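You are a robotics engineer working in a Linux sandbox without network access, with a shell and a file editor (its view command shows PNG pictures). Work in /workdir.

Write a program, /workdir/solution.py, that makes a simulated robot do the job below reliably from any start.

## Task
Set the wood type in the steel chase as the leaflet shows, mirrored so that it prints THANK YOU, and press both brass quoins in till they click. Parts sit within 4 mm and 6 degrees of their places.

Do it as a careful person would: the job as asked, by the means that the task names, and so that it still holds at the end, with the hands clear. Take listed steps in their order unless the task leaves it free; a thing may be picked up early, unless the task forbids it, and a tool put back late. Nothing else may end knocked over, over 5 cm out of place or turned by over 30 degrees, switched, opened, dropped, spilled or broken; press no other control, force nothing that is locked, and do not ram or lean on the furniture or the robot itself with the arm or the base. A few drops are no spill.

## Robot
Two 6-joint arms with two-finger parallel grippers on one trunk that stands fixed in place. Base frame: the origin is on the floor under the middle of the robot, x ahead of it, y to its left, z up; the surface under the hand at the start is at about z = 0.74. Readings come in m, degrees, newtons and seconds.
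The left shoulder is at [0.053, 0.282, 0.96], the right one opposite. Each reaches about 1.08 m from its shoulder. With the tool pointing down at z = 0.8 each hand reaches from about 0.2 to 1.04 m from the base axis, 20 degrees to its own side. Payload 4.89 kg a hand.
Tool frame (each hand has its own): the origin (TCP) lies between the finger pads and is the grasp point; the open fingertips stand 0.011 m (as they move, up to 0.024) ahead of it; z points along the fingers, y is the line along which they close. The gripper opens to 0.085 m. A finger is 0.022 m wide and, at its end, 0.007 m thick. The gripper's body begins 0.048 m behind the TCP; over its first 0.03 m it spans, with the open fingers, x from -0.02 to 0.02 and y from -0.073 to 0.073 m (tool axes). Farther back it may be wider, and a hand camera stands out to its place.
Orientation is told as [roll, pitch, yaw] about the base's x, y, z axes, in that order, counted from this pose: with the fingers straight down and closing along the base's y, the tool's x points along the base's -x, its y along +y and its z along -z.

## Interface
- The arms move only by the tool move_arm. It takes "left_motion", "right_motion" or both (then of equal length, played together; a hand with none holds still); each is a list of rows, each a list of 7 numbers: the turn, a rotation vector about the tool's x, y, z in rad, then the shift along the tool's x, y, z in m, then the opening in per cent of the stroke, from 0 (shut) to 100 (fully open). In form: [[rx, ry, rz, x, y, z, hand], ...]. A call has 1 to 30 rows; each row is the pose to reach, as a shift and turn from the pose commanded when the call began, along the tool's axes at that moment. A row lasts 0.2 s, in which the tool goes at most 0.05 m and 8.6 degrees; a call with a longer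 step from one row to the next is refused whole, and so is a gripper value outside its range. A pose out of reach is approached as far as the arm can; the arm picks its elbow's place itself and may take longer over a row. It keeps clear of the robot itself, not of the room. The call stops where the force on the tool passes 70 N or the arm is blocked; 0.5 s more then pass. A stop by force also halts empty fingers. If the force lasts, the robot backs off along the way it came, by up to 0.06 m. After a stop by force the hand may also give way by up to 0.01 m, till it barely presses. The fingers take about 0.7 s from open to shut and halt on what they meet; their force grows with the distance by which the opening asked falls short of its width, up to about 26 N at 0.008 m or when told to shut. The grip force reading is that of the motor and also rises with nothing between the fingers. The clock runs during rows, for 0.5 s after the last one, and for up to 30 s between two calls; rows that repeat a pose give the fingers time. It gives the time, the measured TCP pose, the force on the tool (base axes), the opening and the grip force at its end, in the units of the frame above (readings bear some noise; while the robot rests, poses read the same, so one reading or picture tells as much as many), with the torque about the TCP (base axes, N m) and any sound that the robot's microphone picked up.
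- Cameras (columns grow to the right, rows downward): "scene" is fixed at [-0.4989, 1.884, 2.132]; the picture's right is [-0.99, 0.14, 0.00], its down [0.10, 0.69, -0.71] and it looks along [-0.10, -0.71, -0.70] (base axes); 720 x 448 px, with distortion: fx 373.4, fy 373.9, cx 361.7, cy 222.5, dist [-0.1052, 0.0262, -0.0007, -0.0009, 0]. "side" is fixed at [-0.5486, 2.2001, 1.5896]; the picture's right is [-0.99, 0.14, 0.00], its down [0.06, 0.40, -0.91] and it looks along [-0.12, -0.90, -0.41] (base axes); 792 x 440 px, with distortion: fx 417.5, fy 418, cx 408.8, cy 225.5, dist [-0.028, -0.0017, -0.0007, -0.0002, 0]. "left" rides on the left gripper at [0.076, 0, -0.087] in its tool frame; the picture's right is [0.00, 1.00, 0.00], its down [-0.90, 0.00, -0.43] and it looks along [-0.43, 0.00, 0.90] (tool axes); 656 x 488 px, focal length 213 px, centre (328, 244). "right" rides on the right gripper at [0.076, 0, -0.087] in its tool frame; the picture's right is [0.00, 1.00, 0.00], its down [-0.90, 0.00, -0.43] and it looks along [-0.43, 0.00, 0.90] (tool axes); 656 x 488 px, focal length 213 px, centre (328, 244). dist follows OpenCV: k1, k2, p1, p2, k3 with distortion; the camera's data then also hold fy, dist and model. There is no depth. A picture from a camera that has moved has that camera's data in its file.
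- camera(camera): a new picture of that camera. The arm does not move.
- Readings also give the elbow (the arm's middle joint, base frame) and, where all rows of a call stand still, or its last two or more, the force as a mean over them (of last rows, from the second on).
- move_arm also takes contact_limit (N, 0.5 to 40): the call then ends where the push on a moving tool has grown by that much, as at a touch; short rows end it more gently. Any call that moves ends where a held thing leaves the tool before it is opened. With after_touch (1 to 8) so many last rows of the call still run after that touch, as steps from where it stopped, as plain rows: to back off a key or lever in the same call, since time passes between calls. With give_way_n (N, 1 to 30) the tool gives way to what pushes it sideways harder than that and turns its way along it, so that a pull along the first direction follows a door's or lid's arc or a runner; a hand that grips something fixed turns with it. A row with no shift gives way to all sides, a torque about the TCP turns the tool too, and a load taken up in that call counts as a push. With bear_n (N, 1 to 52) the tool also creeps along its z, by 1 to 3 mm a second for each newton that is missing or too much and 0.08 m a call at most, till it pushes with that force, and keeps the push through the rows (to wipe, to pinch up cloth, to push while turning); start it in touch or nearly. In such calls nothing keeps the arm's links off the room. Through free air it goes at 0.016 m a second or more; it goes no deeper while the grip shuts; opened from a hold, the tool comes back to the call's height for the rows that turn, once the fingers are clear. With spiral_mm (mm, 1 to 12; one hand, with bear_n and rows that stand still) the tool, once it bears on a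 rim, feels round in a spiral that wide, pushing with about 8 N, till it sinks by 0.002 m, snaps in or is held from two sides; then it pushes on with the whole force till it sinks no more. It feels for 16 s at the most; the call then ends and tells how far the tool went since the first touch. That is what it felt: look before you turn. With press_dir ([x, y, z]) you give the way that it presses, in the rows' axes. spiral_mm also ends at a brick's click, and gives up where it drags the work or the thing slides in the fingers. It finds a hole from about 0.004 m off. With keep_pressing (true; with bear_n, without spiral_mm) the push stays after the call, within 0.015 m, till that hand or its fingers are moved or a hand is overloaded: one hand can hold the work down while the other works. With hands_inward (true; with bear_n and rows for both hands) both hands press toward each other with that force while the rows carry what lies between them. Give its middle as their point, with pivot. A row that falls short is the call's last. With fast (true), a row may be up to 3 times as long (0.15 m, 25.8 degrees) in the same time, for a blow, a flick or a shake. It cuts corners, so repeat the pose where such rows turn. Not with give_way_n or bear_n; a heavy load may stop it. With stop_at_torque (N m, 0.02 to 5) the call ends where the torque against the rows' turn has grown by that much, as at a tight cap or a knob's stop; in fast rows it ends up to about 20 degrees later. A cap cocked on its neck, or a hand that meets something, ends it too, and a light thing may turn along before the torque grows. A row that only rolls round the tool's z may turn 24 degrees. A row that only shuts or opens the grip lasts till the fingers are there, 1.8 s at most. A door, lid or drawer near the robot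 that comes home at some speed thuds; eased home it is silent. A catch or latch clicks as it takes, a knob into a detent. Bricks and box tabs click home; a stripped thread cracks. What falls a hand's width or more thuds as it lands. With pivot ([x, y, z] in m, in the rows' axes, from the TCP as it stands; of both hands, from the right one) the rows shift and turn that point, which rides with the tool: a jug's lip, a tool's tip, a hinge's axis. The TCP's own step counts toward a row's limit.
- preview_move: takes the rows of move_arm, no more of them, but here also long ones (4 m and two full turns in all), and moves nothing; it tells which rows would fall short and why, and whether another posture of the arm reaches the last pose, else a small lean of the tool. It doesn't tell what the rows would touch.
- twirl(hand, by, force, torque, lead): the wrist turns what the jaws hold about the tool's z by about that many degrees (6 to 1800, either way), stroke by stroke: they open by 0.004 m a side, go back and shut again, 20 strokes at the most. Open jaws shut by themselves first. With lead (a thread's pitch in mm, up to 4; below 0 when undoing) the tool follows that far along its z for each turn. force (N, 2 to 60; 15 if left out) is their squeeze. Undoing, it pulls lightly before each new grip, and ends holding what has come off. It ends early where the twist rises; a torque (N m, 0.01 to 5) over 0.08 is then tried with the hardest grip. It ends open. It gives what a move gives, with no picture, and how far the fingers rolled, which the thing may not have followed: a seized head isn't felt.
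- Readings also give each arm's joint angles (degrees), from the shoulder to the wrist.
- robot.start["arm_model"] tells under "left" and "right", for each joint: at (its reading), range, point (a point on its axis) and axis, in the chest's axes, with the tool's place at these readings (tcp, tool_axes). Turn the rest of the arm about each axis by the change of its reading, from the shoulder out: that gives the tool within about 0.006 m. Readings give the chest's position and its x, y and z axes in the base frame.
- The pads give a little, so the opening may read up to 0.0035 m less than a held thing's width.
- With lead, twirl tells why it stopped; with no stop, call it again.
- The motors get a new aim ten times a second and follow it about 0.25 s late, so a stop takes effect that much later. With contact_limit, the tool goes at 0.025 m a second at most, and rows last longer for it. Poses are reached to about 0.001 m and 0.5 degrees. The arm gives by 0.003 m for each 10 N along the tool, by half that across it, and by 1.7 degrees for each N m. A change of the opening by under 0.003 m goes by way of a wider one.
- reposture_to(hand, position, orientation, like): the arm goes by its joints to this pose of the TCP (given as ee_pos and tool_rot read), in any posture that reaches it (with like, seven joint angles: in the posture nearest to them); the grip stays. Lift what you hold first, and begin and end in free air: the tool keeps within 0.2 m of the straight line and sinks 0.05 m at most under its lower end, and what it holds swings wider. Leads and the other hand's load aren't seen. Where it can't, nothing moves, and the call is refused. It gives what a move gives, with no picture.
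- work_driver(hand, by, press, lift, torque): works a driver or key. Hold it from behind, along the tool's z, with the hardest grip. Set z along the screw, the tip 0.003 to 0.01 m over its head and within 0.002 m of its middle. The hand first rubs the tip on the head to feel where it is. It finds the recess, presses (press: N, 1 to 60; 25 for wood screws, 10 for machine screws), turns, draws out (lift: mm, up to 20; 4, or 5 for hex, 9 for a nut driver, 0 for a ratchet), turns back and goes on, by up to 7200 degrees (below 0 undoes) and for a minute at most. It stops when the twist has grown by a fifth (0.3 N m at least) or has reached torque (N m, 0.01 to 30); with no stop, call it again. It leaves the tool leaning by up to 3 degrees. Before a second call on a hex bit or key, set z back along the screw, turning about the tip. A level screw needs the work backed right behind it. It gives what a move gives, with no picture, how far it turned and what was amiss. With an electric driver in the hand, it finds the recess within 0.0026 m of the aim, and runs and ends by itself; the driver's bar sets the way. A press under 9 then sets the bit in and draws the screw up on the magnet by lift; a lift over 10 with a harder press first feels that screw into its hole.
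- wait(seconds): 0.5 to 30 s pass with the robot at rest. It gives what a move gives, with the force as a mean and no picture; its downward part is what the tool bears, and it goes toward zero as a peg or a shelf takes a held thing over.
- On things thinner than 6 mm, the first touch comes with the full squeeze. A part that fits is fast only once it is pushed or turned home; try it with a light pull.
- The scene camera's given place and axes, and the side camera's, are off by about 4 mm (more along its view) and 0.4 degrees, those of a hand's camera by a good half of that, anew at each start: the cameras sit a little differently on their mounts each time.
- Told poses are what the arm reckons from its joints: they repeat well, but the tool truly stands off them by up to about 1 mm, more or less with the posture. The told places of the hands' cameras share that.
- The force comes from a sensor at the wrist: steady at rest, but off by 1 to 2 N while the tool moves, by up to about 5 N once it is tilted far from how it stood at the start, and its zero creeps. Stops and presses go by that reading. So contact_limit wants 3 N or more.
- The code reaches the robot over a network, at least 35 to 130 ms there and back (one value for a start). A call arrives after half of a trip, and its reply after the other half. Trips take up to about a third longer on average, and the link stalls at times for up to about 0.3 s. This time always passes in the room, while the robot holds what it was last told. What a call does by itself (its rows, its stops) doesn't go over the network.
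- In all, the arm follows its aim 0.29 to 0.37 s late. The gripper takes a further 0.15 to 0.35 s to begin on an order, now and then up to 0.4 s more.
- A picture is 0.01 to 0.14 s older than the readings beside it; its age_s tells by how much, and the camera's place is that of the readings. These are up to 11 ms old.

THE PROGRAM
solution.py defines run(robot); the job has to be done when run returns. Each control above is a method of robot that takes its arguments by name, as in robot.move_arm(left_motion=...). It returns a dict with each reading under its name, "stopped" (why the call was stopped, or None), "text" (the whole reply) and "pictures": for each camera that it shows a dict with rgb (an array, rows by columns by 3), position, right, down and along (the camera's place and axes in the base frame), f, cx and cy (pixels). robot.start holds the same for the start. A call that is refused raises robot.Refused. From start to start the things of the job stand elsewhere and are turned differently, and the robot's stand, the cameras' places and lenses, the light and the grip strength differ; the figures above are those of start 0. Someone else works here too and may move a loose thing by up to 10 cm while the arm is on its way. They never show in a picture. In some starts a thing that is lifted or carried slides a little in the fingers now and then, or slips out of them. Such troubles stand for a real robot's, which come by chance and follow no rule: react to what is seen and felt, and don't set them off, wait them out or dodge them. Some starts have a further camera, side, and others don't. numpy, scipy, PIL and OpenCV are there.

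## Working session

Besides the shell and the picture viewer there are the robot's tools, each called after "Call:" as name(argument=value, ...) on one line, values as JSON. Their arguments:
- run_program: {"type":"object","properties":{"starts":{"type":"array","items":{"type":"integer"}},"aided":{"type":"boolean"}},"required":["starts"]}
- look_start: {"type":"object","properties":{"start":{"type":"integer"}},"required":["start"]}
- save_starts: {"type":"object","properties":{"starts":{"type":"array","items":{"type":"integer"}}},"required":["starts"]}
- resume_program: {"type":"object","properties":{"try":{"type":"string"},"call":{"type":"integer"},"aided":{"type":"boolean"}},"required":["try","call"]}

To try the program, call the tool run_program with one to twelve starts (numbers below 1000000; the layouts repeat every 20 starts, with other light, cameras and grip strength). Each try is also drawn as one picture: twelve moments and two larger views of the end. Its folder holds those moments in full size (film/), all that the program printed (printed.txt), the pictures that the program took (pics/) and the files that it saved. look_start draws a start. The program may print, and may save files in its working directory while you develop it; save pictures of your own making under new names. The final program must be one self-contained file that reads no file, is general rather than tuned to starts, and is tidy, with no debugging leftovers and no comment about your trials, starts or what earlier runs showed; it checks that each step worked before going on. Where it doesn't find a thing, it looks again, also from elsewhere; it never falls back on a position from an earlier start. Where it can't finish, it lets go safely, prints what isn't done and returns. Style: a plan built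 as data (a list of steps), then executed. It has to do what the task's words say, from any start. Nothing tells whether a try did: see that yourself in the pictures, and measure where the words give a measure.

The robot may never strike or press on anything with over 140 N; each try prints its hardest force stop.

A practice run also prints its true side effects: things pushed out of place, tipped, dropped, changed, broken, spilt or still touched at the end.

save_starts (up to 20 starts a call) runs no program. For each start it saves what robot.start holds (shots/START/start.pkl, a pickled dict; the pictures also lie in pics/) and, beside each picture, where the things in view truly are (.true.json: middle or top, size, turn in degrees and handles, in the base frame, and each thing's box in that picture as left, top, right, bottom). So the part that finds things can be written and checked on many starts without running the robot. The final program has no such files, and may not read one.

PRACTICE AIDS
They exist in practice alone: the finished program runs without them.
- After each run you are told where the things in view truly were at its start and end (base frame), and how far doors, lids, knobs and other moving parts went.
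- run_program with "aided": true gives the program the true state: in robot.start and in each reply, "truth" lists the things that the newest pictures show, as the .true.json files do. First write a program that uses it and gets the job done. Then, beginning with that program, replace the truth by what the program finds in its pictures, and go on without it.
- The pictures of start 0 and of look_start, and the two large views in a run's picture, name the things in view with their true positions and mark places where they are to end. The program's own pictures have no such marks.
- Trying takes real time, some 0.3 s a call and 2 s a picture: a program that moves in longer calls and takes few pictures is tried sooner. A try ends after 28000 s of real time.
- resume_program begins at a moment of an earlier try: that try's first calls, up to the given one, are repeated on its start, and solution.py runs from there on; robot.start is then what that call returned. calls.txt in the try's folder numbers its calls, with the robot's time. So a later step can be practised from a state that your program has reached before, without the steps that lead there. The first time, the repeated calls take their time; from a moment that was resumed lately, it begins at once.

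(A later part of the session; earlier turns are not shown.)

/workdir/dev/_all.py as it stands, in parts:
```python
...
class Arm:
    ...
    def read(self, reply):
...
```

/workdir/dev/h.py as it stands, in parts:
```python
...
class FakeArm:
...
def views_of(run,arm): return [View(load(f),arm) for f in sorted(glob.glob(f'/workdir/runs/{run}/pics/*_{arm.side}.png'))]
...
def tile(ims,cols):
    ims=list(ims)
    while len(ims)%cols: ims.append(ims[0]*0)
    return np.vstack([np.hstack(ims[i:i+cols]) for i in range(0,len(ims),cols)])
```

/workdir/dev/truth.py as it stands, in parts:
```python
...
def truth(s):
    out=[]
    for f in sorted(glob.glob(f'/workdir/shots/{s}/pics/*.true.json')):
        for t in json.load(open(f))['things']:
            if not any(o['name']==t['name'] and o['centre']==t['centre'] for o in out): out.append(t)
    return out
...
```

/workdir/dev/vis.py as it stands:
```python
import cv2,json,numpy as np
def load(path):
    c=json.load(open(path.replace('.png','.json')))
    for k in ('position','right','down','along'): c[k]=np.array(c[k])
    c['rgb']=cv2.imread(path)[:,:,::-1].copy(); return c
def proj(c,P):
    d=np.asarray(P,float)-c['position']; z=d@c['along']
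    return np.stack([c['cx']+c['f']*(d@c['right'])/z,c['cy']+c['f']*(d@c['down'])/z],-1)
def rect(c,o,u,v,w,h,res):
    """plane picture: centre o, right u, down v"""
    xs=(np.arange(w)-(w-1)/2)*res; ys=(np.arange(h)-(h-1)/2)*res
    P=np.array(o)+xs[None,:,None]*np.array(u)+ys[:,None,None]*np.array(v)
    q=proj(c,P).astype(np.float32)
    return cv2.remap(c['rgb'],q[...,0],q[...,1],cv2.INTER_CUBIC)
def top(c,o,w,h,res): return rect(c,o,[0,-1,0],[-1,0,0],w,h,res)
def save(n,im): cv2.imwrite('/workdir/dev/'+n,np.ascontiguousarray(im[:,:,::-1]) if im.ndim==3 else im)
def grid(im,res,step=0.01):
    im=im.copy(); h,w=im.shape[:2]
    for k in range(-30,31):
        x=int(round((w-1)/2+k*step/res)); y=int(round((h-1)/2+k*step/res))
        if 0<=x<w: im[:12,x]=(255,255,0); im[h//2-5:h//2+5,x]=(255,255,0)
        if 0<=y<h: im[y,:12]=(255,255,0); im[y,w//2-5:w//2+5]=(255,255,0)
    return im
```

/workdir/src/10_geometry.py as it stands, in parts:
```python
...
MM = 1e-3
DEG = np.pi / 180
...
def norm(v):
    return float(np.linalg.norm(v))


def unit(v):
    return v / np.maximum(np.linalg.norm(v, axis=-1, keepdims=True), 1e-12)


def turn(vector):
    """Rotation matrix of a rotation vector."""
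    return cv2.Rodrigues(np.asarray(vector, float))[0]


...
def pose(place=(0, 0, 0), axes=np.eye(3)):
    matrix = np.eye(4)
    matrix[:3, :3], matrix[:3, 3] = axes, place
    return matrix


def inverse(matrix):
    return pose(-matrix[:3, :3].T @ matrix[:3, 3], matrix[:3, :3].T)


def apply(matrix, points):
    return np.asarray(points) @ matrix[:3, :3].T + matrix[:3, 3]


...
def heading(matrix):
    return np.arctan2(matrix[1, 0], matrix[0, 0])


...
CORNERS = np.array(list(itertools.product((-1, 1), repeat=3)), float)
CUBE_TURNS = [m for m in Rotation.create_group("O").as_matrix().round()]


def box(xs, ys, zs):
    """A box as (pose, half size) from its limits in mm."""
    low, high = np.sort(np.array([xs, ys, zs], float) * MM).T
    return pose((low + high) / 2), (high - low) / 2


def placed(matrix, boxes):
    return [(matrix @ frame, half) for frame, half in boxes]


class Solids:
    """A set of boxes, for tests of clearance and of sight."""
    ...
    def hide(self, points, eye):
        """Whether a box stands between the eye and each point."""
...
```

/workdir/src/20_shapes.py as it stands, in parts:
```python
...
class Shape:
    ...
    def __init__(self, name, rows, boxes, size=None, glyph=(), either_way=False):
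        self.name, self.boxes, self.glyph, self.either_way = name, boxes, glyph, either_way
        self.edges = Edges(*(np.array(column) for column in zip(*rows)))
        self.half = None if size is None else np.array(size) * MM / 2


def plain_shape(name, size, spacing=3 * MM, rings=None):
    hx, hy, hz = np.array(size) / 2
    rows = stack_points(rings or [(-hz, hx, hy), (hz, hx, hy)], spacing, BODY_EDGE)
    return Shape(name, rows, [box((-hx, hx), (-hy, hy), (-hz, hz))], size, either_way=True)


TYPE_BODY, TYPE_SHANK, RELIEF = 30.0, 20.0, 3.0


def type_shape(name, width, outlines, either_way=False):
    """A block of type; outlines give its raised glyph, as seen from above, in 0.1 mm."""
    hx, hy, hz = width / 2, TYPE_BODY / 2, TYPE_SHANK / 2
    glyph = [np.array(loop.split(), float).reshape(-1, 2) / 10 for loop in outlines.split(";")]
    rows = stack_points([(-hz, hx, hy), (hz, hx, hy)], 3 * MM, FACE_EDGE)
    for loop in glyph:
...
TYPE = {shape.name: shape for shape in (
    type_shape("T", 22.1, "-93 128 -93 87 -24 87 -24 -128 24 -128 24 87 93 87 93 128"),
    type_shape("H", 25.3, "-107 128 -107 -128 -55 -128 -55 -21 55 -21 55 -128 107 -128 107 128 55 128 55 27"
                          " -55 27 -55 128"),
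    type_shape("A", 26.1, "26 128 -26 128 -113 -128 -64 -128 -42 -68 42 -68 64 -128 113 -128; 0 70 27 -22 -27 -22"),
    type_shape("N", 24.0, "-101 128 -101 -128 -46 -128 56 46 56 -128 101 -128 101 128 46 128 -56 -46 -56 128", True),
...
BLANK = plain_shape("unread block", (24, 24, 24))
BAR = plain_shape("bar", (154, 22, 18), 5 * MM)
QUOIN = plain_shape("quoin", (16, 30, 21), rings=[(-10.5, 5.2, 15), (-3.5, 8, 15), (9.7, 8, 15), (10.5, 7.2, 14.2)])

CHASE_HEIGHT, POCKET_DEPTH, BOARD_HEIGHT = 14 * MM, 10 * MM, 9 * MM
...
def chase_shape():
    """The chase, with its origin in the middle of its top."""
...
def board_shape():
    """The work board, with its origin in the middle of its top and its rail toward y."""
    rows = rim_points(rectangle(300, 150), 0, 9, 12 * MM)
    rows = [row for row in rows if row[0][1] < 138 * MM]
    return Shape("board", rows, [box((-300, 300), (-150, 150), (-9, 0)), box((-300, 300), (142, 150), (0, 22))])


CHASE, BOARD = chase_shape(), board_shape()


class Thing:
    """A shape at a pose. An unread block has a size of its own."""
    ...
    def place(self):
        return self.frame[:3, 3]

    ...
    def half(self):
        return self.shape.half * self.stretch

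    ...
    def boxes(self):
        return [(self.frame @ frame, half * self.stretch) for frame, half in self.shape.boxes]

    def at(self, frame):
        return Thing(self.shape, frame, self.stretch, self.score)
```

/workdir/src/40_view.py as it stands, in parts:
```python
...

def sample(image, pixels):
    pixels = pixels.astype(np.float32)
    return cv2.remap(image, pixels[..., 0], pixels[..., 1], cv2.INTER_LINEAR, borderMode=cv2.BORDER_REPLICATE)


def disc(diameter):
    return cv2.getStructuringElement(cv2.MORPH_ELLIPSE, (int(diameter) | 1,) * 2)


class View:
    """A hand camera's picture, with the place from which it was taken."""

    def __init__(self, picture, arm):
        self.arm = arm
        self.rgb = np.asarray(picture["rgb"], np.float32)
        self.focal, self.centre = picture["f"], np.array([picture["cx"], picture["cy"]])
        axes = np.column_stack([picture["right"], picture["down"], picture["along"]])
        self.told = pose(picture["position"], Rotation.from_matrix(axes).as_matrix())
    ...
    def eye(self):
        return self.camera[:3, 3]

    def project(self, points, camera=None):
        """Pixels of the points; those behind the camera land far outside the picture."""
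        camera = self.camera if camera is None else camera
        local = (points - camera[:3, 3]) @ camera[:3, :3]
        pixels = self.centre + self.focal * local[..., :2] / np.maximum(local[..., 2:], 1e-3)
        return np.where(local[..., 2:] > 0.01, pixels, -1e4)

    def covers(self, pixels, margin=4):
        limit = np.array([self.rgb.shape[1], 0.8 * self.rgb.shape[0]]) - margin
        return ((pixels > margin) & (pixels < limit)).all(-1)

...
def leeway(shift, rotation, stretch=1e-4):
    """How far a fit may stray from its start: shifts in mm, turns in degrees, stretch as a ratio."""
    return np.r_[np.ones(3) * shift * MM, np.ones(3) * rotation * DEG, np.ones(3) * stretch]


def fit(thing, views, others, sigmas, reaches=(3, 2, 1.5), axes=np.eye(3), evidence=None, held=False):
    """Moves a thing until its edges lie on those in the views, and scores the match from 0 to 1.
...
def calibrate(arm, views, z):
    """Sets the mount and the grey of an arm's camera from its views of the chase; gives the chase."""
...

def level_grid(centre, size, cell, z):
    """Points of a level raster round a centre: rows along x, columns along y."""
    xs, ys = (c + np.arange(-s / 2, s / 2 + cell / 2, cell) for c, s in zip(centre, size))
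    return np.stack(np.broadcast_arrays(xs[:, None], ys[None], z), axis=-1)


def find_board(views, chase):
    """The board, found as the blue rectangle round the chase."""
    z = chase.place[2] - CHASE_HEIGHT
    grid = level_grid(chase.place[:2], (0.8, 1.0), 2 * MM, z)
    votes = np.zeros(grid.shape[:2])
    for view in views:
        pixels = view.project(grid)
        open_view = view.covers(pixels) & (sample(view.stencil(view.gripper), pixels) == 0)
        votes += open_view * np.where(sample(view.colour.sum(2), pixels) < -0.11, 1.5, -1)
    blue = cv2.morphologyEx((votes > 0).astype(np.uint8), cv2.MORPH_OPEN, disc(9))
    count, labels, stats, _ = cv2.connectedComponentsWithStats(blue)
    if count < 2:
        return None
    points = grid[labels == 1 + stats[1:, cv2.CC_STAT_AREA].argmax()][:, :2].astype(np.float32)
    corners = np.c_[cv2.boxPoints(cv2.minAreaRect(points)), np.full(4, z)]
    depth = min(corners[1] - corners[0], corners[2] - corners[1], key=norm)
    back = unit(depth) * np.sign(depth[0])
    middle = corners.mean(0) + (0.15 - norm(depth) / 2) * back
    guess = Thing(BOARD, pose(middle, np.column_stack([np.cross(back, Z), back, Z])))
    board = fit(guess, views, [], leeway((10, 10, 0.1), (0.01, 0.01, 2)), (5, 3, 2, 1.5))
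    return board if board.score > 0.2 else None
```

```bash
cd /workdir; cat dev/h.py dev/t_cal.py dev/truth.py; ls runs runs/006_start1 runs/006_start1/pics runs/005_start7; cat runs/006_start1/printed.txt | head -30
```

```text
"""offline harness"""
import sys,glob,json,pickle,time,re,os
sys.path.insert(0,'/workdir/dev')
src=''.join(open(f).read() for f in sorted(glob.glob('/workdir/src/[0-9]*.py')))
open('/workdir/dev/_all.py','w').write(src)
exec(compile(src,'/workdir/dev/_all.py','exec'))
from vis import load,save,rect
from truth import truth
np.set_printoptions(precision=2,suppress=True,linewidth=200)
class FakeArm:
    def __init__(s,side): s.side=side; s.mount=np.eye(4); s.grey=np.zeros(2); s.opening=0.085; s.sign=1 if side=='left' else -1
def views_of(run,arm): return [View(load(f),arm) for f in sorted(glob.glob(f'/workdir/runs/{run}/pics/*_{arm.side}.png'))]
def draw(view,things,centre=None,size=60,scale=4,others=[]):
    im=np.clip(view.rgb,0,255).astype(np.uint8)
    if centre is None: o=np.zeros(2); im=cv2.resize(im,None,fx=scale,fy=scale,interpolation=cv2.INTER_CUBIC)
    else:
        o=np.round(view.project(centre)-size/2)
        im=cv2.warpAffine(im,np.array([[scale,0,-o[0]*scale+(scale-1)/2],[0,scale,-o[1]*scale+(scale-1)/2]],float),(size*scale,size*scale),flags=cv2.INTER_CUBIC)
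    for t in things:
        s=visible_edges(t,view,Solids(others))
        for p in s.pixels: cv2.circle(im,tuple(np.round((p-o)*scale+(scale-1)/2).astype(int)),1,(0,255,0),-1)
    return im
def tile(ims,cols):
    ims=list(ims)
    while len(ims)%cols: ims.append(ims[0]*0)
    return np.vstack([np.hstack(ims[i:i+cols]) for i in range(0,len(ims),cols)])
from h import *
for s in (1,2,6,9,13,17,18,4):
    allv=[]
    for side in ('left','right'):
        A=FakeArm(side); V=views_of(f'006_start{s}',A); t=time.time()
        c0=find_chase(V[0],0.763)
        c=calibrate(A,V[4:],0.763)
        print(s,side,None if c0 is None else (c0.place*1000,round(c0.score,2)),'|',c.place*1000,round(heading(c.frame)/DEG,2),'mount',A.mount[:3,3]*1000,turn_vector(A.mount)/DEG,A.grey,round(time.time()-t,1))
        allv+=V[1:]
    t=time.time(); b=find_board(allv,c); print('   board',b.place*1000,round(heading(b.frame)/DEG,2),round(b.score,2),round(time.time()-t,1))
import json,glob,pickle
def truth(s):
    out=[]
    for f in sorted(glob.glob(f'/workdir/shots/{s}/pics/*.true.json')):
        for t in json.load(open(f))['things']:
            if not any(o['name']==t['name'] and o['centre']==t['centre'] for o in out): out.append(t)
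    return out
if __name__=='__main__':
    for s in range(20):
        d=pickle.load(open(f'/workdir/shots/{s}/start.pkl','rb'))
        print('---',s,d['left_ee_pos'],d['right_ee_pos'],d['chest position'],list(d['pictures']),d['pictures']['left']['f'],d['pictures']['right']['f'])
        if s<6:
          for t in sorted(truth(s),key=lambda t:t['name']): print('   ',t['name'],t['centre'],t['size'],t['yaw'],t['tilt'],t['foot_top_z'])
        else:
          print('    ',len(truth(s)),[(t['centre'],t['yaw']) for t in truth(s) if 'greeting' in t['name']], ''.join(sorted(t['name'].split()[1][0] for t in truth(s) if 'letter' in t['name'])), sum('flower' in t['name'] for t in truth(s)), set(t['tilt'] for t in truth(s)))
runs:
002_start8
003_start0
004_start8
005_start7
006_start1
006_start13
006_start17
006_start18
006_start2
006_start4
006_start6
006_start9
007_start2

runs/005_start7:
calls.txt
film
film.png
pics
printed.txt
solution.py
truth.json

runs/006_start1:
calls.txt
film
film.png
pics
printed.txt
solution.py

runs/006_start1/pics:
000_left.json
000_left.png
000_right.json
000_right.png
000_scene.json
000_scene.png
000_side.json
000_side.png
003_left.json
003_left.png
006_left.json
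006_left.png
008_left.json
008_left.png
010_left.json
010_left.png
013_left.json
013_left.png
015_left.json
015_left.png
017_left.json
017_left.png
020_left.json
020_left.png
022_left.json
022_left.png
024_left.json
024_left.png
027_left.json
027_left.png
031_left.json
031_left.png
035_right.json
035_right.png
037_right.json
037_right.png
040_right.json
040_right.png
042_right.json
042_right.png
044_right.json
044_right.png
047_right.json
047_right.png
049_right.json
049_right.png
051_right.json
051_right.png
053_right.json
053_right.png
056_right.json
056_right.png
059_right.json
059_right.png
063_right.json
063_right.png
```

View /workdir/start0/pics/000_scene.png

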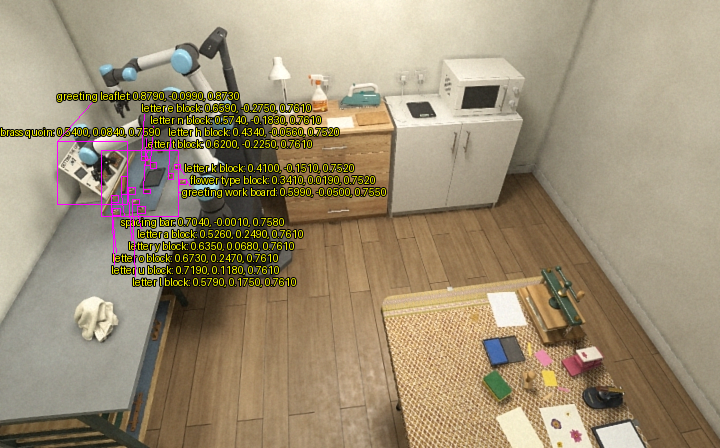

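```bash
cd /workdir; cat dev/vis.py; cat runs/006_start1/solution.py | tail -40; python3 -c "
import sys; sys.path.insert(0,'dev')
from truth import truth
for t in truth(1): print(t)
"
cd dev; cat > m1.py <<'E'
from h import *
s=sys.argv[1]
ims=[]
for side in ('left','right'):
    A=FakeArm(side); V=views_of(f'006_start{s}',A)
    ims+=[v.rgb[:400].astype(np.uint8) for v in V[1:7]]
save('m.png',tile(ims,3))
E
python3 m1.py 1
```

```text
import cv2,json,numpy as np
def load(path):
    c=json.load(open(path.replace('.png','.json')))
    for k in ('position','right','down','along'): c[k]=np.array(c[k])
    c['rgb']=cv2.imread(path)[:,:,::-1].copy(); return c
def proj(c,P):
    d=np.asarray(P,float)-c['position']; z=d@c['along']
    return np.stack([c['cx']+c['f']*(d@c['right'])/z,c['cy']+c['f']*(d@c['down'])/z],-1)
def rect(c,o,u,v,w,h,res):
    """plane picture: centre o, right u, down v"""
    xs=(np.arange(w)-(w-1)/2)*res; ys=(np.arange(h)-(h-1)/2)*res
    P=np.array(o)+xs[None,:,None]*np.array(u)+ys[:,None,None]*np.array(v)
    q=proj(c,P).astype(np.float32)
    return cv2.remap(c['rgb'],q[...,0],q[...,1],cv2.INTER_CUBIC)
def top(c,o,w,h,res): return rect(c,o,[0,-1,0],[-1,0,0],w,h,res)
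def save(n,im): cv2.imwrite('/workdir/dev/'+n,np.ascontiguousarray(im[:,:,::-1]) if im.ndim==3 else im)
def grid(im,res,step=0.01):
    im=im.copy(); h,w=im.shape[:2]
    for k in range(-30,31):
        x=int(round((w-1)/2+k*step/res)); y=int(round((h-1)/2+k*step/res))
        if 0<=x<w: im[:12,x]=(255,255,0); im[h//2-5:h//2+5,x]=(255,255,0)
        if 0<=y<h: im[y,:12]=(255,255,0); im[y,w//2-5:w//2+5]=(255,255,0)
    return im
            way = [now + change * k / count for k in range(1, min(count, 21) + 1)]
            if not self.play([pose(w[:3], turn(w[3:6]) @ tool_axes(w[6])) for w in way], opening):
                return False
            if len(way) == count:
                return True
        return False

    def set_opening(self, opening):
        self.play([self.tool] * 2, opening)

    def look(self):
        reply = self.robot.camera(camera=self.side)
        return View(reply["pictures"][self.side], self)

    def aimed_at(self, point, distance, yaw=0.0, pitch=0.0, row=145):
        """The tool pose at which the camera shows the point in this row of its middle column."""
        axes = tool_axes(yaw, pitch)
        ray = axes @ CAMERA_IN_TOOL[:3, :3] @ unit(np.array([0, (row - 244) / 213, 1]))
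        return pose(point - distance * ray - axes @ CAMERA_IN_TOOL[:3, 3], axes)
import pickle
def View(p,a): return p
def run(robot):
    arms=[Arm(robot,s) for s in ('left','right')]
    cy=[t['centre'][1]-0.225 for t in robot.start['truth'] if t['name']=='letter l block']+[t['centre'][1]+0.225 for t in robot.start['truth'] if t['name']=='letter e block']; cy=cy[0]
    C=np.array([0.539,cy,0.763])
    park=lambda A: A.sweep(pose([0.45,A.sign*0.5,1.0],tool_axes()))
    park(arms[1])
    for A in arms:
        for x,y in ((0.39,0.3),(0.53,0.3),(0.67,0.3),(0.67,0.1),(0.53,0.1),(0.39,0.1)):
            A.sweep(A.aimed_at(np.array([x,cy+A.sign*y,0.763]),0.22)); A.look()
        s=-A.sign
        for dy,d,yaw,pitch in ((0,0.2,0,-20),(0,0.14,0,0),(0,0.2,0,25),(-0.1,0.2,0,0),(0,0.2,80,20),(0,0.2,-80,20)):
            A.sweep(A.aimed_at(C+A.sign*dy*Y,d,s*yaw*DEG,pitch*DEG)); A.look()
        if A.sign<0 and robot.start['left_ee_pos'][0]<0.545:
            T=pose([0.56,cy,0.83],tool_axes(-90*DEG)); A.sweep(T)
            for k in range(12):
                if k%3==0: T=shifted(T,np.array([0.0004,-0.0015,-0.01]))
                A.line(T); print(k,((A.tool-T)[:3,3]/MM).round(2),(turn_vector(A.tool@inverse(T))/DEG).round(2))
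            A.line(shifted(T,0.1*Z))
        park(A)
{'name': 'spacing bar', 'centre': [0.703, -0.055, 0.758], 'size': [0.154, 0.022, 0.018], 'yaw': -100.0, 'tilt': 0, 'foot_top_z': [0.749, 0.767], 'box': [197, 221, 278, 245]}
{'name': 'letter t block', 'centre': [0.479, -0.196, 0.761], 'size': [0.022, 0.03, 0.023], 'yaw': 139.0, 'tilt': 0, 'foot_top_z': [0.749, 0.772], 'box': [104, 85, 139, 115]}
{'name': 'letter h block', 'centre': [0.487, -0.315, 0.756], 'size': [0.025, 0.03, 0.023], 'yaw': 52.0, 'tilt': 18, 'foot_top_z': [0.74, 0.773], 'box': [34, 91, 68, 122]}
{'name': 'letter a block', 'centre': [0.489, 0.151, 0.761], 'size': [0.026, 0.03, 0.023], 'yaw': -133.0, 'tilt': 0, 'foot_top_z': [0.749, 0.772], 'box': [332, 91, 357, 122]}
{'name': 'letter n block', 'centre': [0.542, 0.15, 0.761], 'size': [0.024, 0.03, 0.023], 'yaw': 15.0, 'tilt': 0, 'foot_top_z': [0.749, 0.772], 'box': [332, 134, 353, 155]}
{'name': 'letter k block', 'centre': [0.635, -0.06, 0.761], 'size': [0.023, 0.03, 0.023], 'yaw': 148.0, 'tilt': 0, 'foot_top_z': [0.749, 0.772], 'box': [217, 189, 241, 210]}
{'name': 'flower type block', 'centre': [0.432, -0.126, 0.756], 'size': [0.021, 0.03, 0.023], 'yaw': -112.0, 'tilt': 21, 'foot_top_z': [0.74, 0.772], 'box': [144, 45, 173, 81]}
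{'name': 'letter y block', 'centre': [0.426, 0.179, 0.752], 'size': [0.027, 0.03, 0.023], 'yaw': -88.0, 'tilt': 0, 'foot_top_z': [0.74, 0.763], 'box': [354, 42, 375, 74]}
{'name': 'letter o block', 'centre': [0.605, 0.297, 0.761], 'size': [0.028, 0.03, 0.023], 'yaw': 132.0, 'tilt': 0, 'foot_top_z': [0.749, 0.772], 'box': [410, 171, 436, 195]}
{'name': 'letter u block', 'centre': [0.351, 0.006, 0.752], 'size': [0.025, 0.03, 0.023], 'yaw': 175.0, 'tilt': 0, 'foot_top_z': [0.74, 0.763], 'box': [229, 0, 253, 6]}
{'name': 'flower type block', 'centre': [0.414, -0.076, 0.75], 'size': [0.021, 0.03, 0.023], 'yaw': 27.0, 'tilt': 90, 'foot_top_z': [0.74, 0.761], 'box': [175, 36, 207, 63]}
{'name': 'brass quoin', 'centre': [0.554, -0.118, 0.759], 'size': [0.016, 0.03, 0.021], 'yaw': -113.0, 'tilt': 0, 'foot_top_z': [0.749, 0.77], 'box': [177, 142, 194, 164]}
{'name': 'brass quoin', 'centre': [0.619, -0.332, 0.748], 'size': [0.016, 0.03, 0.021], 'yaw': 66.0, 'tilt': 90, 'foot_top_z': [0.74, 0.756], 'box': [75, 180, 95, 199]}
{'name': 'letter e block', 'centre': [0.659, -0.225, 0.761], 'size': [0.021, 0.03, 0.023], 'yaw': 86.0, 'tilt': 0, 'foot_top_z': [0.749, 0.772], 'box': [134, 203, 157, 222]}
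{'name': 'letter l block', 'centre': [0.579, 0.225, 0.761], 'size': [0.019, 0.03, 0.023], 'yaw': -85.0, 'tilt': 0, 'foot_top_z': [0.749, 0.772], 'box': [378, 158, 392, 178]}
{'name': 'steel chase', 'centre': [0.539, 0.0, 0.756], 'size': [0.174, 0.116, 0.015], 'yaw': -90.0, 'tilt': 0, 'foot_top_z': [0.749, 0.764], 'box': [191, 102, 307, 179]}
```

View /workdir/dev/m.png

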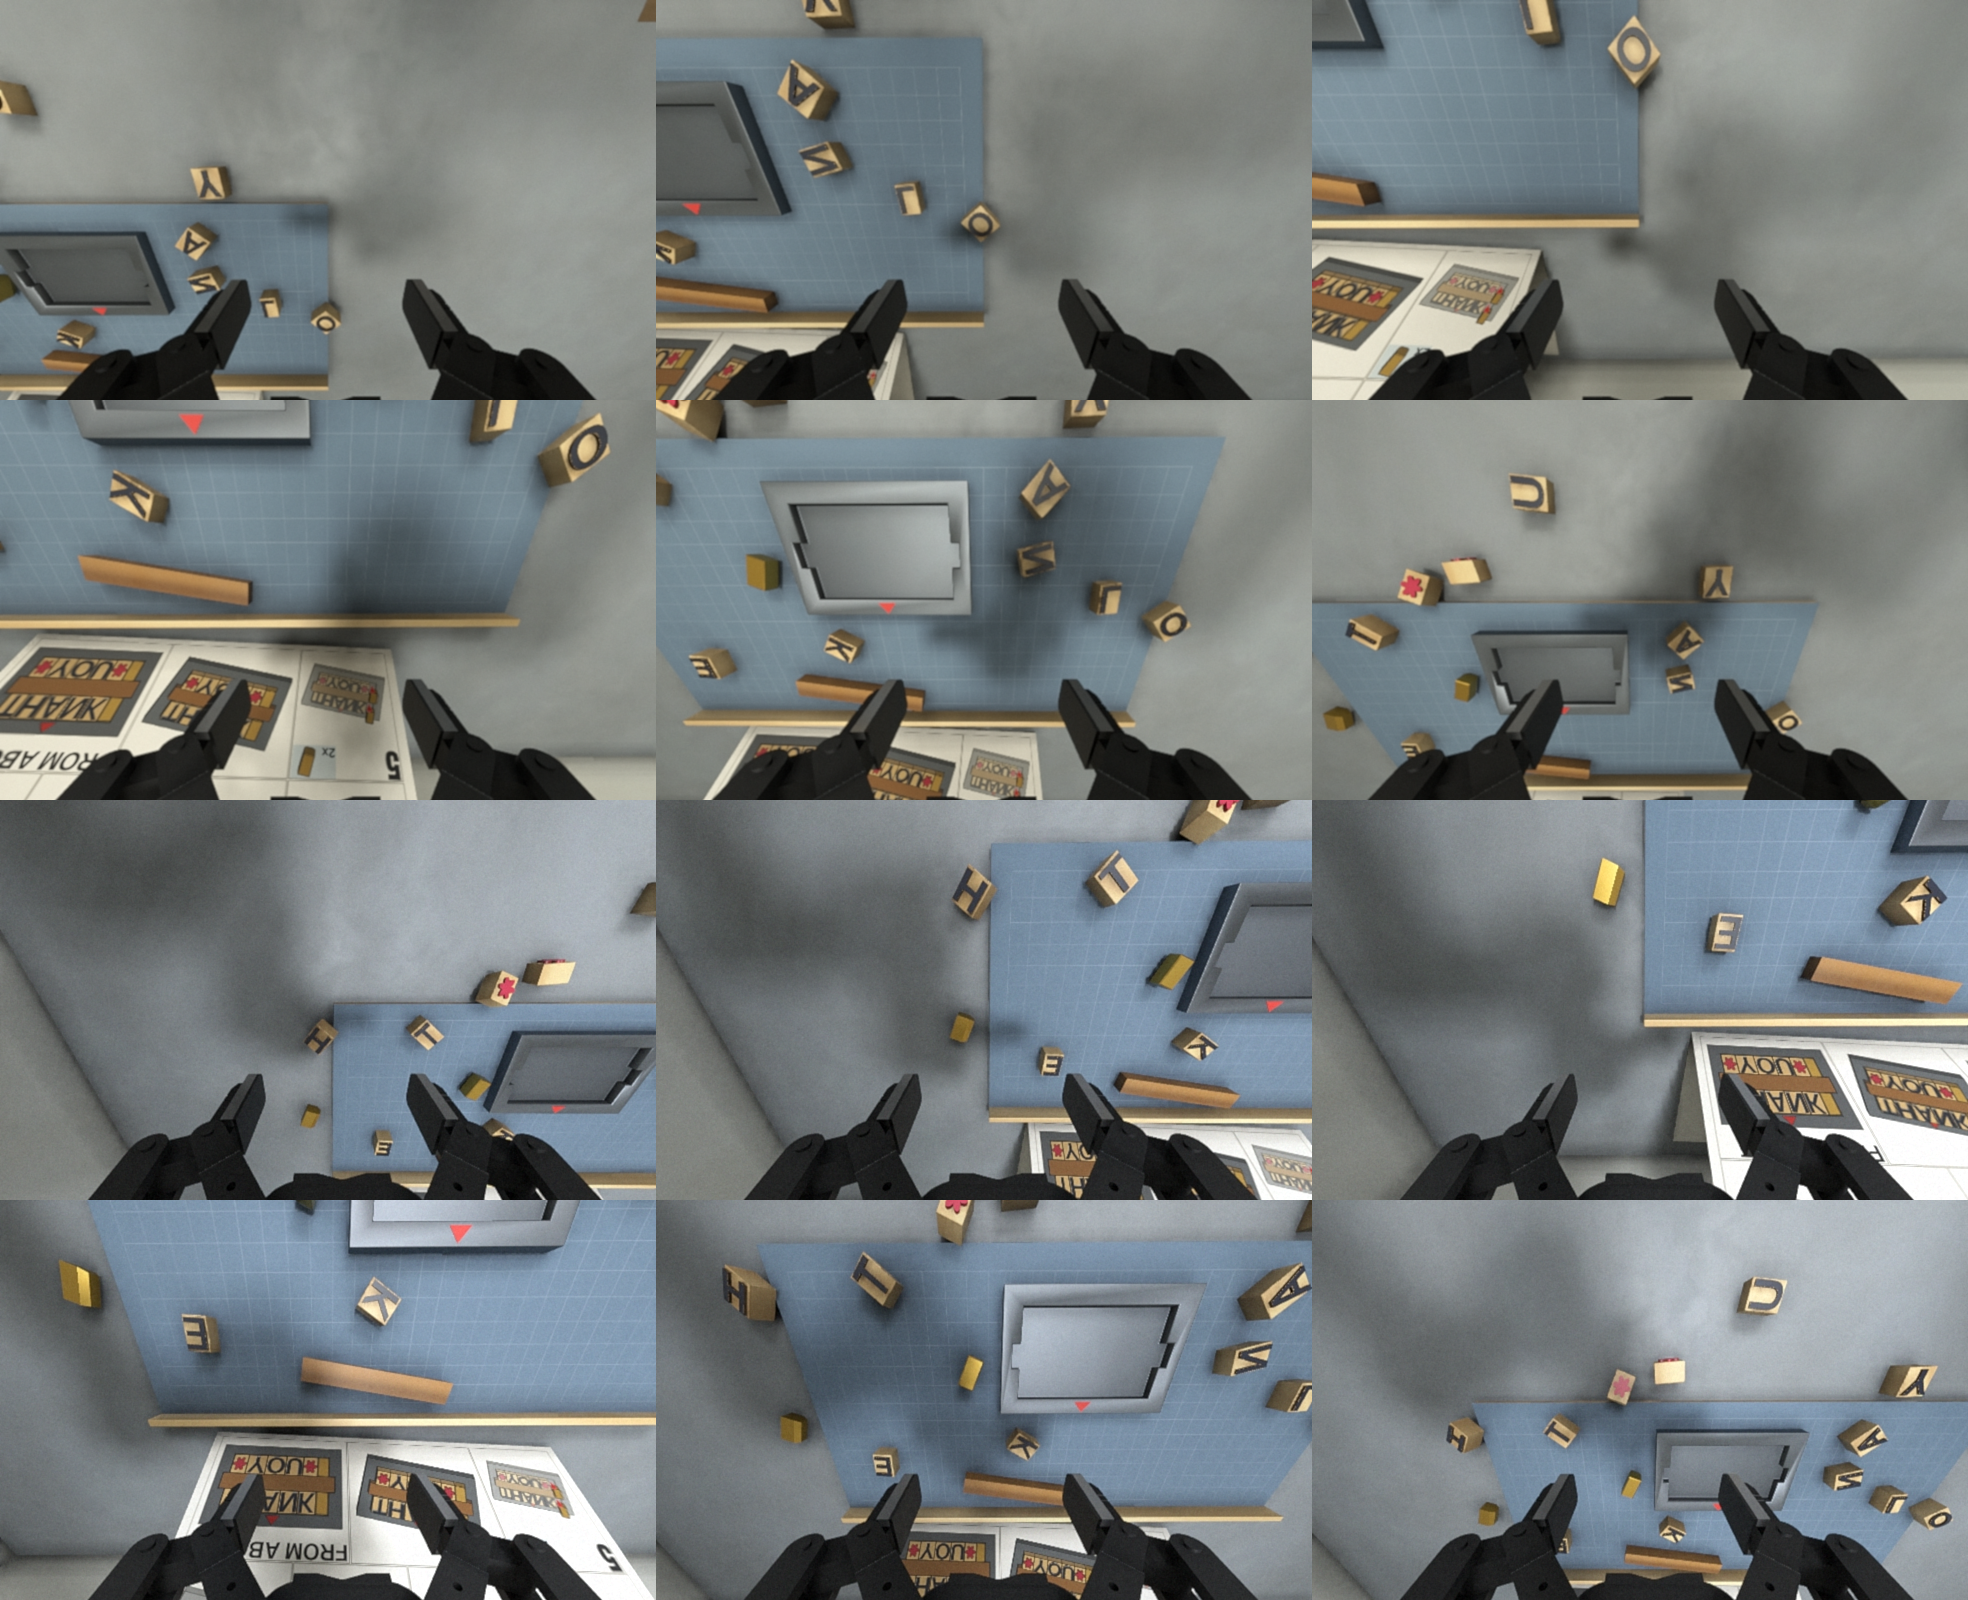

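```bash
cd /workdir; python3 - <<'E'
import re
p='src/20_shapes.py'; s=open(p).read()
s=s.replace('''QUOIN = plain_shape("quoin", (16, 30, 21), rings=[(-10.5, 5.2, 15), (-3.5, 8, 15), (9.7, 8, 15), (10.5, 7.2, 14.2)])''',
'''QUOIN = plain_shape("quoin", (16, 30, 21), rings=[(-10.5, 5.2, 14), (-4.2, 7.9, 14.9), (10.3, 7.9, 14.9)])''')
s=s.replace('''        self.half = None if size is None else np.array(size) * MM / 2
''','''        self.half = None if size is None else np.array(size) * MM / 2

    @cached_property
    def ink(self):
        """The glyph as a raster of 0.25 mm cells round the block's middle: rows along y, columns along x."""
        raster = np.zeros((201, 201), np.uint8)
        cv2.fillPoly(raster, [np.round(4 * loop + 100).astype(np.int32) for loop in self.glyph], 1)
        return cv2.GaussianBlur(raster.astype(np.float32), (0, 0), 2)

    def inked(self, points):
        return sample(self.ink, points[..., :2] / MM * 4 + 100)

    @cached_property
    def face(self):
        """A 1 mm grid of points on the shank's top."""
        return level_grid((0, 0), 2 * self.half[:2] - 1.5 * MM, MM, self.half[2])
''')
open(p,'w').write(s)
p='src/40_view.py'; s=open(p).read()
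lg=s[s.index('def level_grid'):s.index('def find_board')]
s=s.replace(lg,'')
sm=s[s.index('def sample'):s.index('class View')]
s=s.replace(sm,'')
open(p,'w').write(s)
p='src/10_geometry.py'; s=open(p).read()
s=s.rstrip('\n')+'\n\n\n'+lg+sm.rstrip('\n')+'\n'
open(p,'w').write(s)
E
cat > src/50_find.py <<'E'


# ---------------------------------------------------------------- finding and reading the parts

def decor(board, chase):
    """Boxes round what is fixed and yet has the colour of a part: rail, board edges, leaflet, red mark."""
    edges = [box((-301, 301), (-151, -149), (-9, 0)), *(box((x - 1, x + 1), (-150, 150), (-9, 0)) for x in (-300, 300))]
    return placed(board.frame, edges + [BOARD.boxes[1], LEAFLET]) + placed(chase.frame, [box((-9, 9), (42, 57), (0, 1))])


def evidence_of(view, known):
    """A map: 1 where something unknown shows, -1 on bare ground, 0 behind known boxes."""
    hidden = cv2.dilate(view.stencil(known + view.gripper), disc(3))
    return (2 * view.solidity - 1) * (hidden == 0)


def fullness(views, known, grid):
    """How surely each point of the grid lies inside something unknown, from -3 to 1."""
    total, count = np.zeros((2,) + grid.shape[:2])
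    for view in views:
        pixels = view.project(grid)
        votes = sample(evidence_of(view, known), pixels) * view.covers(pixels)
        votes *= np.minimum(1, (0.28 / np.linalg.norm(grid - view.eye, axis=2)) ** 4)
        total += np.where(votes < 0, 3 * votes, votes)
        count += np.abs(votes)
    return np.maximum(total / (count + 0.3), -0.5).astype(np.float32)


def best_views(views, point, count):
    """The nearest views that show the point well inside the picture and clear of the fingers."""
    corners = point + 12 * MM * CORNERS
    usable = [view for view in views if view.covers(view.project(corners)).all()
              and Solids(view.gripper).hide(corners, view.eye).sum() < 3]
    return sorted(usable, key=lambda view: norm(view.eye - point))[:count]


def correlation(a, b, weights):
    a, b = (v - np.average(v, weights=weights) for v in (a, b))
    return float((weights * a) @ b / np.sqrt(((weights * a) @ a) * ((weights * b) @ b) + 1e-9))


def legibility(thing, views, others):
    """How well a block's face agrees with its glyph, up to 1; None if no view shows that face."""
    shape, marks, weights = thing.shape, [], []
    ink = shape.inked(shape.face)
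    for view in views:
        ray = unit(apply(inverse(thing.frame), view.eye) - shape.half[2] * Z)
        if ray[2] < 0.4:
            continue
        walls = np.maximum(*(shape.inked(shape.face + k * RELIEF * MM * ray / ray[2]) for k in (0.5, 1)))
        points = apply(thing.frame, shape.face + (ink > 0.5)[..., None] * RELIEF * MM * Z)
        pixels = view.project(points)
        shown = ~Solids(others + view.gripper).hide(points.reshape(-1, 3), view.eye) & view.covers(pixels).ravel()
        if shown.mean() > 0.7:
            plain = np.where(ink > 0.5, 1, 1.05 - walls).ravel() * shown
            marks.append(correlation(sample(view.woodiness, pixels).ravel(), -ink.ravel(), plain))
            weights.append((ray[2] / norm(view.eye - thing.place)) ** 2)
    return float(np.average(marks, weights=weights)) if marks else None


def tint_of(thing, views):
    """The median colour of a thing's middle."""
    points = apply(thing.frame, CORNERS * thing.half * 0.4)
    return np.median([sample(view.colour, view.project(points)[None])[0] for view in views], axis=(0, 1))


def glyph_guesses(block, views):
    """Blocks of type that the faces of an unread block suggest, the likeliest first."""
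    guesses = []
    patch = level_grid((0, 0), (38 * MM, 38 * MM), MM, 0)
    for attitude in CUBE_TURNS:
        frame = block.frame @ pose(axes=attitude)
        height = np.abs(attitude[:, 2]) @ block.half
        facing = [(unit(view.eye - block.place) @ frame[:3, 2], view) for view in views]
        facing = sorted((pair for pair in facing if pair[0] > 0.45), key=lambda pair: -pair[0])[:3]
        if not facing:
            continue
        pictures = [sample(view.woodiness, view.project(apply(frame, patch + (height + 2 * MM) * Z)))
                    for _, view in facing]
        for shape in TYPE.values():
            template = -shape.inked(shape.face)
            maps = [cv2.matchTemplate(picture, template, cv2.TM_CCOEFF_NORMED) for picture in pictures]
            peaks = [np.subtract(np.unravel_index(m.argmax(), m.shape), (np.array(m.shape) - 1) / 2) for m in maps]
            middle = np.r_[np.median(peaks, axis=0) * MM, height - shape.half[2]]
            guesses.append(Thing(shape, frame @ pose(middle), score=np.mean([m.max() for m in maps])))
    return sorted(guesses, key=lambda guess: -guess.score)


def refit(thing, views, others, reaches=(3, 2, 1.5, 1.5)):
    """Fits a thing anew; for type, the score also tells how well the glyph reads."""
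    stretch = 0.1 if thing.shape is BLANK else 1e-4
    thing = fit(thing, views, others, leeway(4, 8, stretch), reaches)
    if thing.shape.glyph:
        mark = legibility(thing, views, others)
        thing.score = thing.score if mark is None else (thing.score + 2 * mark) / 3
    return thing


def recognise(spot, views, others, known):
    """The block, quoin or unread block that lies at a spot."""
    evidence = [evidence_of(view, known) for view in views]
    tilts = [0 * X] + [22 * DEG * way for way in (X, Y, -X, -Y)]
    starts = [pose(spot, turn(tilt) @ turn(yaw * DEG * Z)) for tilt in tilts for yaw in (0, 30, 60)]
    outlines = [fit(Thing(BLANK, start), views, others, leeway(8, 20, 0.15), (8, 6, 4, 3), evidence=evidence)
                for start in starts]
    blocks = [refit(block, views, others) for block in sorted(outlines, key=lambda block: -block.score)[:6]]
    blocks = distinct(sorted(blocks, key=lambda block: -block.score), CUBE_TURNS)[:3]
    if tint_of(blocks[0], views)[1] > BRASS_TINT:
        guesses = [Thing(QUOIN, block.frame @ pose(axes=attitude)) for block in blocks for attitude in CUBE_TURNS
                   if np.abs(attitude[:, 1]) @ block.half > block.half.max() - 2 * MM]
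        guesses = distinct(guesses, HALF_TURNS)
    else:
        guesses = sorted((guess for block in blocks for guess in glyph_guesses(block, views)), key=lambda g: -g.score)
        guesses = distinct([guess for guess in guesses[:30] if guess.score > 0.45], [np.eye(3)])[:8]
    parts = sorted((refit(guess, views, others) for guess in guesses), key=lambda part: -part.score)
    return parts, blocks


def distinct(things, symmetries):
    """The things without those that repeat an earlier one's shape and attitude."""
    kept = []
    for thing in things:
        if not any(other.shape is thing.shape and np.trace(other.frame[:3, :3].T @ thing.frame[:3, :3] @ s) > 2.985
                   for other in kept for s in symmetries):
            kept.append(thing)
    return kept


def find_bar(views, others, known, grid):
    """The spacing bar, found as a long streak, or None."""
    full, cell = fullness(views, known, grid), norm(grid[1, 0] - grid[0, 0])
    stencil = level_grid((0, 0), (160 * MM, 160 * MM), cell, 0)
    guesses = []
    for yaw in np.arange(0, 180, 3) * DEG:
        kernel = (np.abs(stencil @ turn(yaw * Z))[..., :2] < (75 * MM, 8 * MM)).all(2).astype(np.float32)
        streak = cv2.filter2D(full, -1, kernel / kernel.sum(), borderType=cv2.BORDER_CONSTANT)
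        guesses.append(Thing(BAR, pose(grid.reshape(-1, 3)[streak.argmax()], turn(yaw * Z)), score=streak.max()))
    guess = max(guesses, key=lambda guess: guess.score)
    if guess.score < 0.45:
        return None
    views = best_views(views, guess.place, 8)
    evidence = [evidence_of(view, known) for view in views]
    bars = [fit(guess.at(guess.frame @ pose(axes=turn(roll * DEG * X))), views, others, leeway(10, 15), (10, 7, 5, 3),
                evidence=evidence) for roll in (0, 25, -25, 90)]
    return max((refit(bar, views, others) for bar in bars), key=lambda bar: bar.score)
E
python3 - <<'E'
p='/workdir/src/20_shapes.py'; s=open(p).read()
s=s.replace('''CHASE, BOARD = chase_shape(), board_shape()
''','''CHASE, BOARD = chase_shape(), board_shape()
LEAFLET = placed(pose((0, 180 * MM, -BOARD_HEIGHT), turn(54 * DEG * X)), [box((-260, 260), (0, 340), (-60, 0))])[0]
BRASS_TINT = 0.62
''')
open(p,'w').write(s)
p='/workdir/src/10_geometry.py'; s=open(p).read()
s=s.replace('''CUBE_TURNS = [m for m in Rotation.create_group("O").as_matrix().round()]
''','''CUBE_TURNS = list(Rotation.create_group("O").as_matrix().round())
HALF_TURNS = [np.eye(3), np.diag([-1.0, -1.0, 1.0])]
''')
open(p,'w').write(s)
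E
cat > dev/t_cache.py <<'E'
from h import *
out={}
for s in (1,2,6,9,13,17,18,4):
    allv=[];d={}
    for side in ('left','right'):
        A=FakeArm(side); V=views_of(f'006_start{s}',A)
        c=calibrate(A,V[4:],0.763); d[side]=(A.mount,A.grey,c.frame); allv+=V[1:]
    d['board']=find_board(allv,c).frame; out[s]=d
pickle.dump(out,open('cal.pkl','wb'))
E
cat >> dev/h.py <<'E'
def setup(s):
    d=pickle.load(open('/workdir/dev/cal.pkl','rb'))[s]; allv=[]
    for side in ('left','right'):
        A=FakeArm(side); A.mount,A.grey,cf=d[side]; allv+=views_of(f'006_start{s}',A)[1:]
    return allv,Thing(CHASE,cf),Thing(BOARD,d['board'])
def tilt_of(t): return np.degrees(np.arccos(np.clip(t.frame[2,2],-1,1)))
def desc(t): return f'{t.shape.name:6.6s} {(t.place*1000).round(1)} yaw {heading(t.frame)/DEG:6.1f} tilt {tilt_of(t):5.1f} s {t.score:.2f}'+(f' {(t.half*2000).round(1)}' if t.shape is BLANK else '')
E
cd dev; python3 t_cache.py; cat > t_full.py <<'E'
from h import *
ims=[]
for s in (1,2,6,9,13,17,18,4):
    V,c,b=setup(s); t=time.time()
    g=level_grid((0.52,c.place[1]),(0.48,0.9),2*MM,0.755)
    f=fullness(V,decor(b,c),g); print(time.time()-t)
    ims.append(cv2.resize(((f+0.5)/1.5*255).clip(0,255).astype(np.uint8),None,fx=1.5,fy=1.5))
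save('m.png',tile(ims,2))
E
python3 t_full.py
```

```text
2.01650071144104
2.701071262359619
2.153306007385254
1.398409366607666
1.4150111675262451
1.4150500297546387
1.4311413764953613
1.6566202640533447
```

View /workdir/dev/m.png

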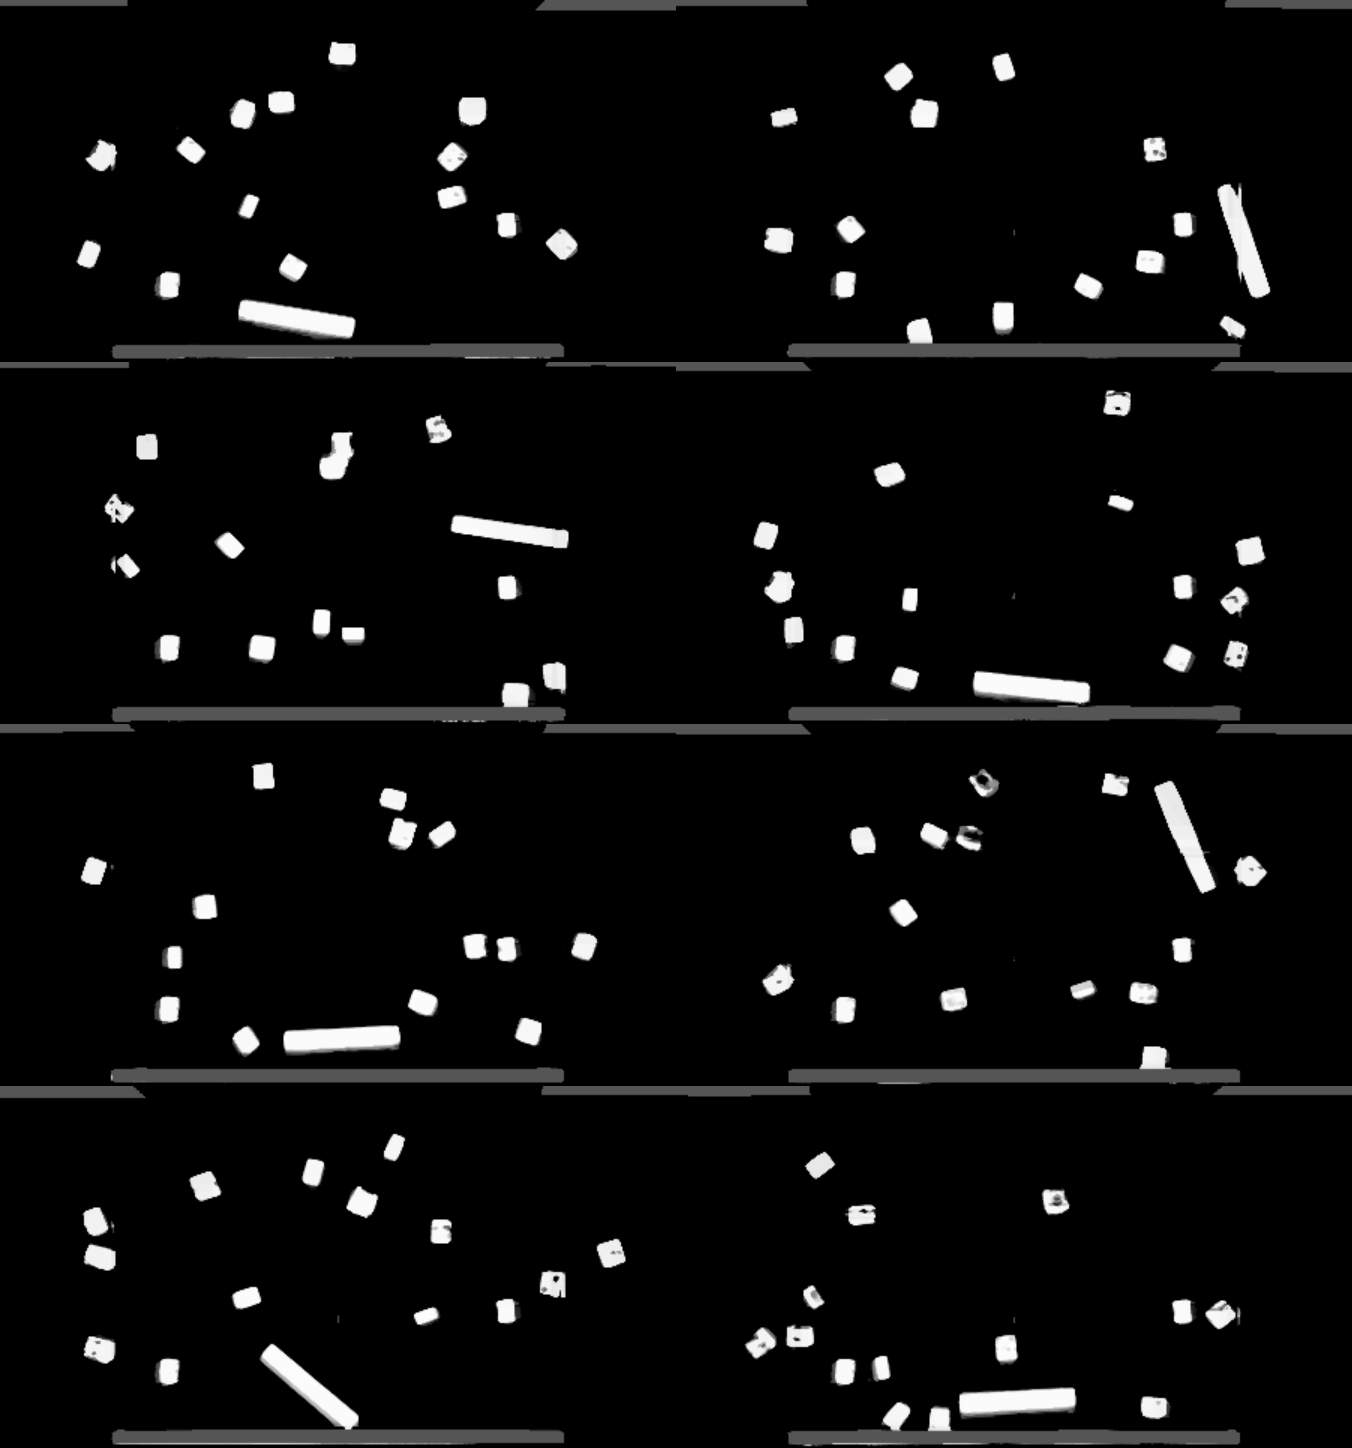

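```bash
cd /workdir/dev; cat > t_sol.py <<'E'
from h import *
def crop(im,v,p,size=50,scale=3):
    o=np.round(v.project(p)-size/2)
    return cv2.warpAffine(im,np.array([[scale,0,-o[0]*scale],[0,scale,-o[1]*scale]],float),(size*scale,size*scale),flags=cv2.INTER_LINEAR)
rows=[]
for s,names in ((17,None),(9,None),(4,None)):
    V,c,b=setup(s)
    g=level_grid((0.52,c.place[1]),(0.48,0.9),2*MM,0.755)
    f=fullness(V,decor(b,c),g)
    T=[t for t in truth(s) if 'block' in t['name'] or 'quoin' in t['name']]
    sc=[]
    for t in T:
        p=np.array(t['centre']); m=np.linalg.norm(g[...,:2]-p[:2],axis=2)<0.008
        sc.append((f[m].mean(),t['name'],p))
    sc.sort(key=lambda a:a[0])
    for m,n,p in sc[:2]:
        print(s,n,m); vs=best_views(V,p,6); vs=(vs*6)[:6]
        rows.append(np.hstack([np.hstack([crop(v.rgb,v,p),np.dstack([crop(v.solidity,v,p)*255]*3)]) for v in vs]))
save('m.png',np.vstack(rows).clip(0,255).astype(np.uint8))
E
python3 t_sol.py
```

```text
17 letter o block -0.26185927
17 flower type block -0.25051713
9 letter k block 0.59630865
9 letter n block 0.80580753
4 letter o block 0.36083156
4 brass quoin 0.62775797
```

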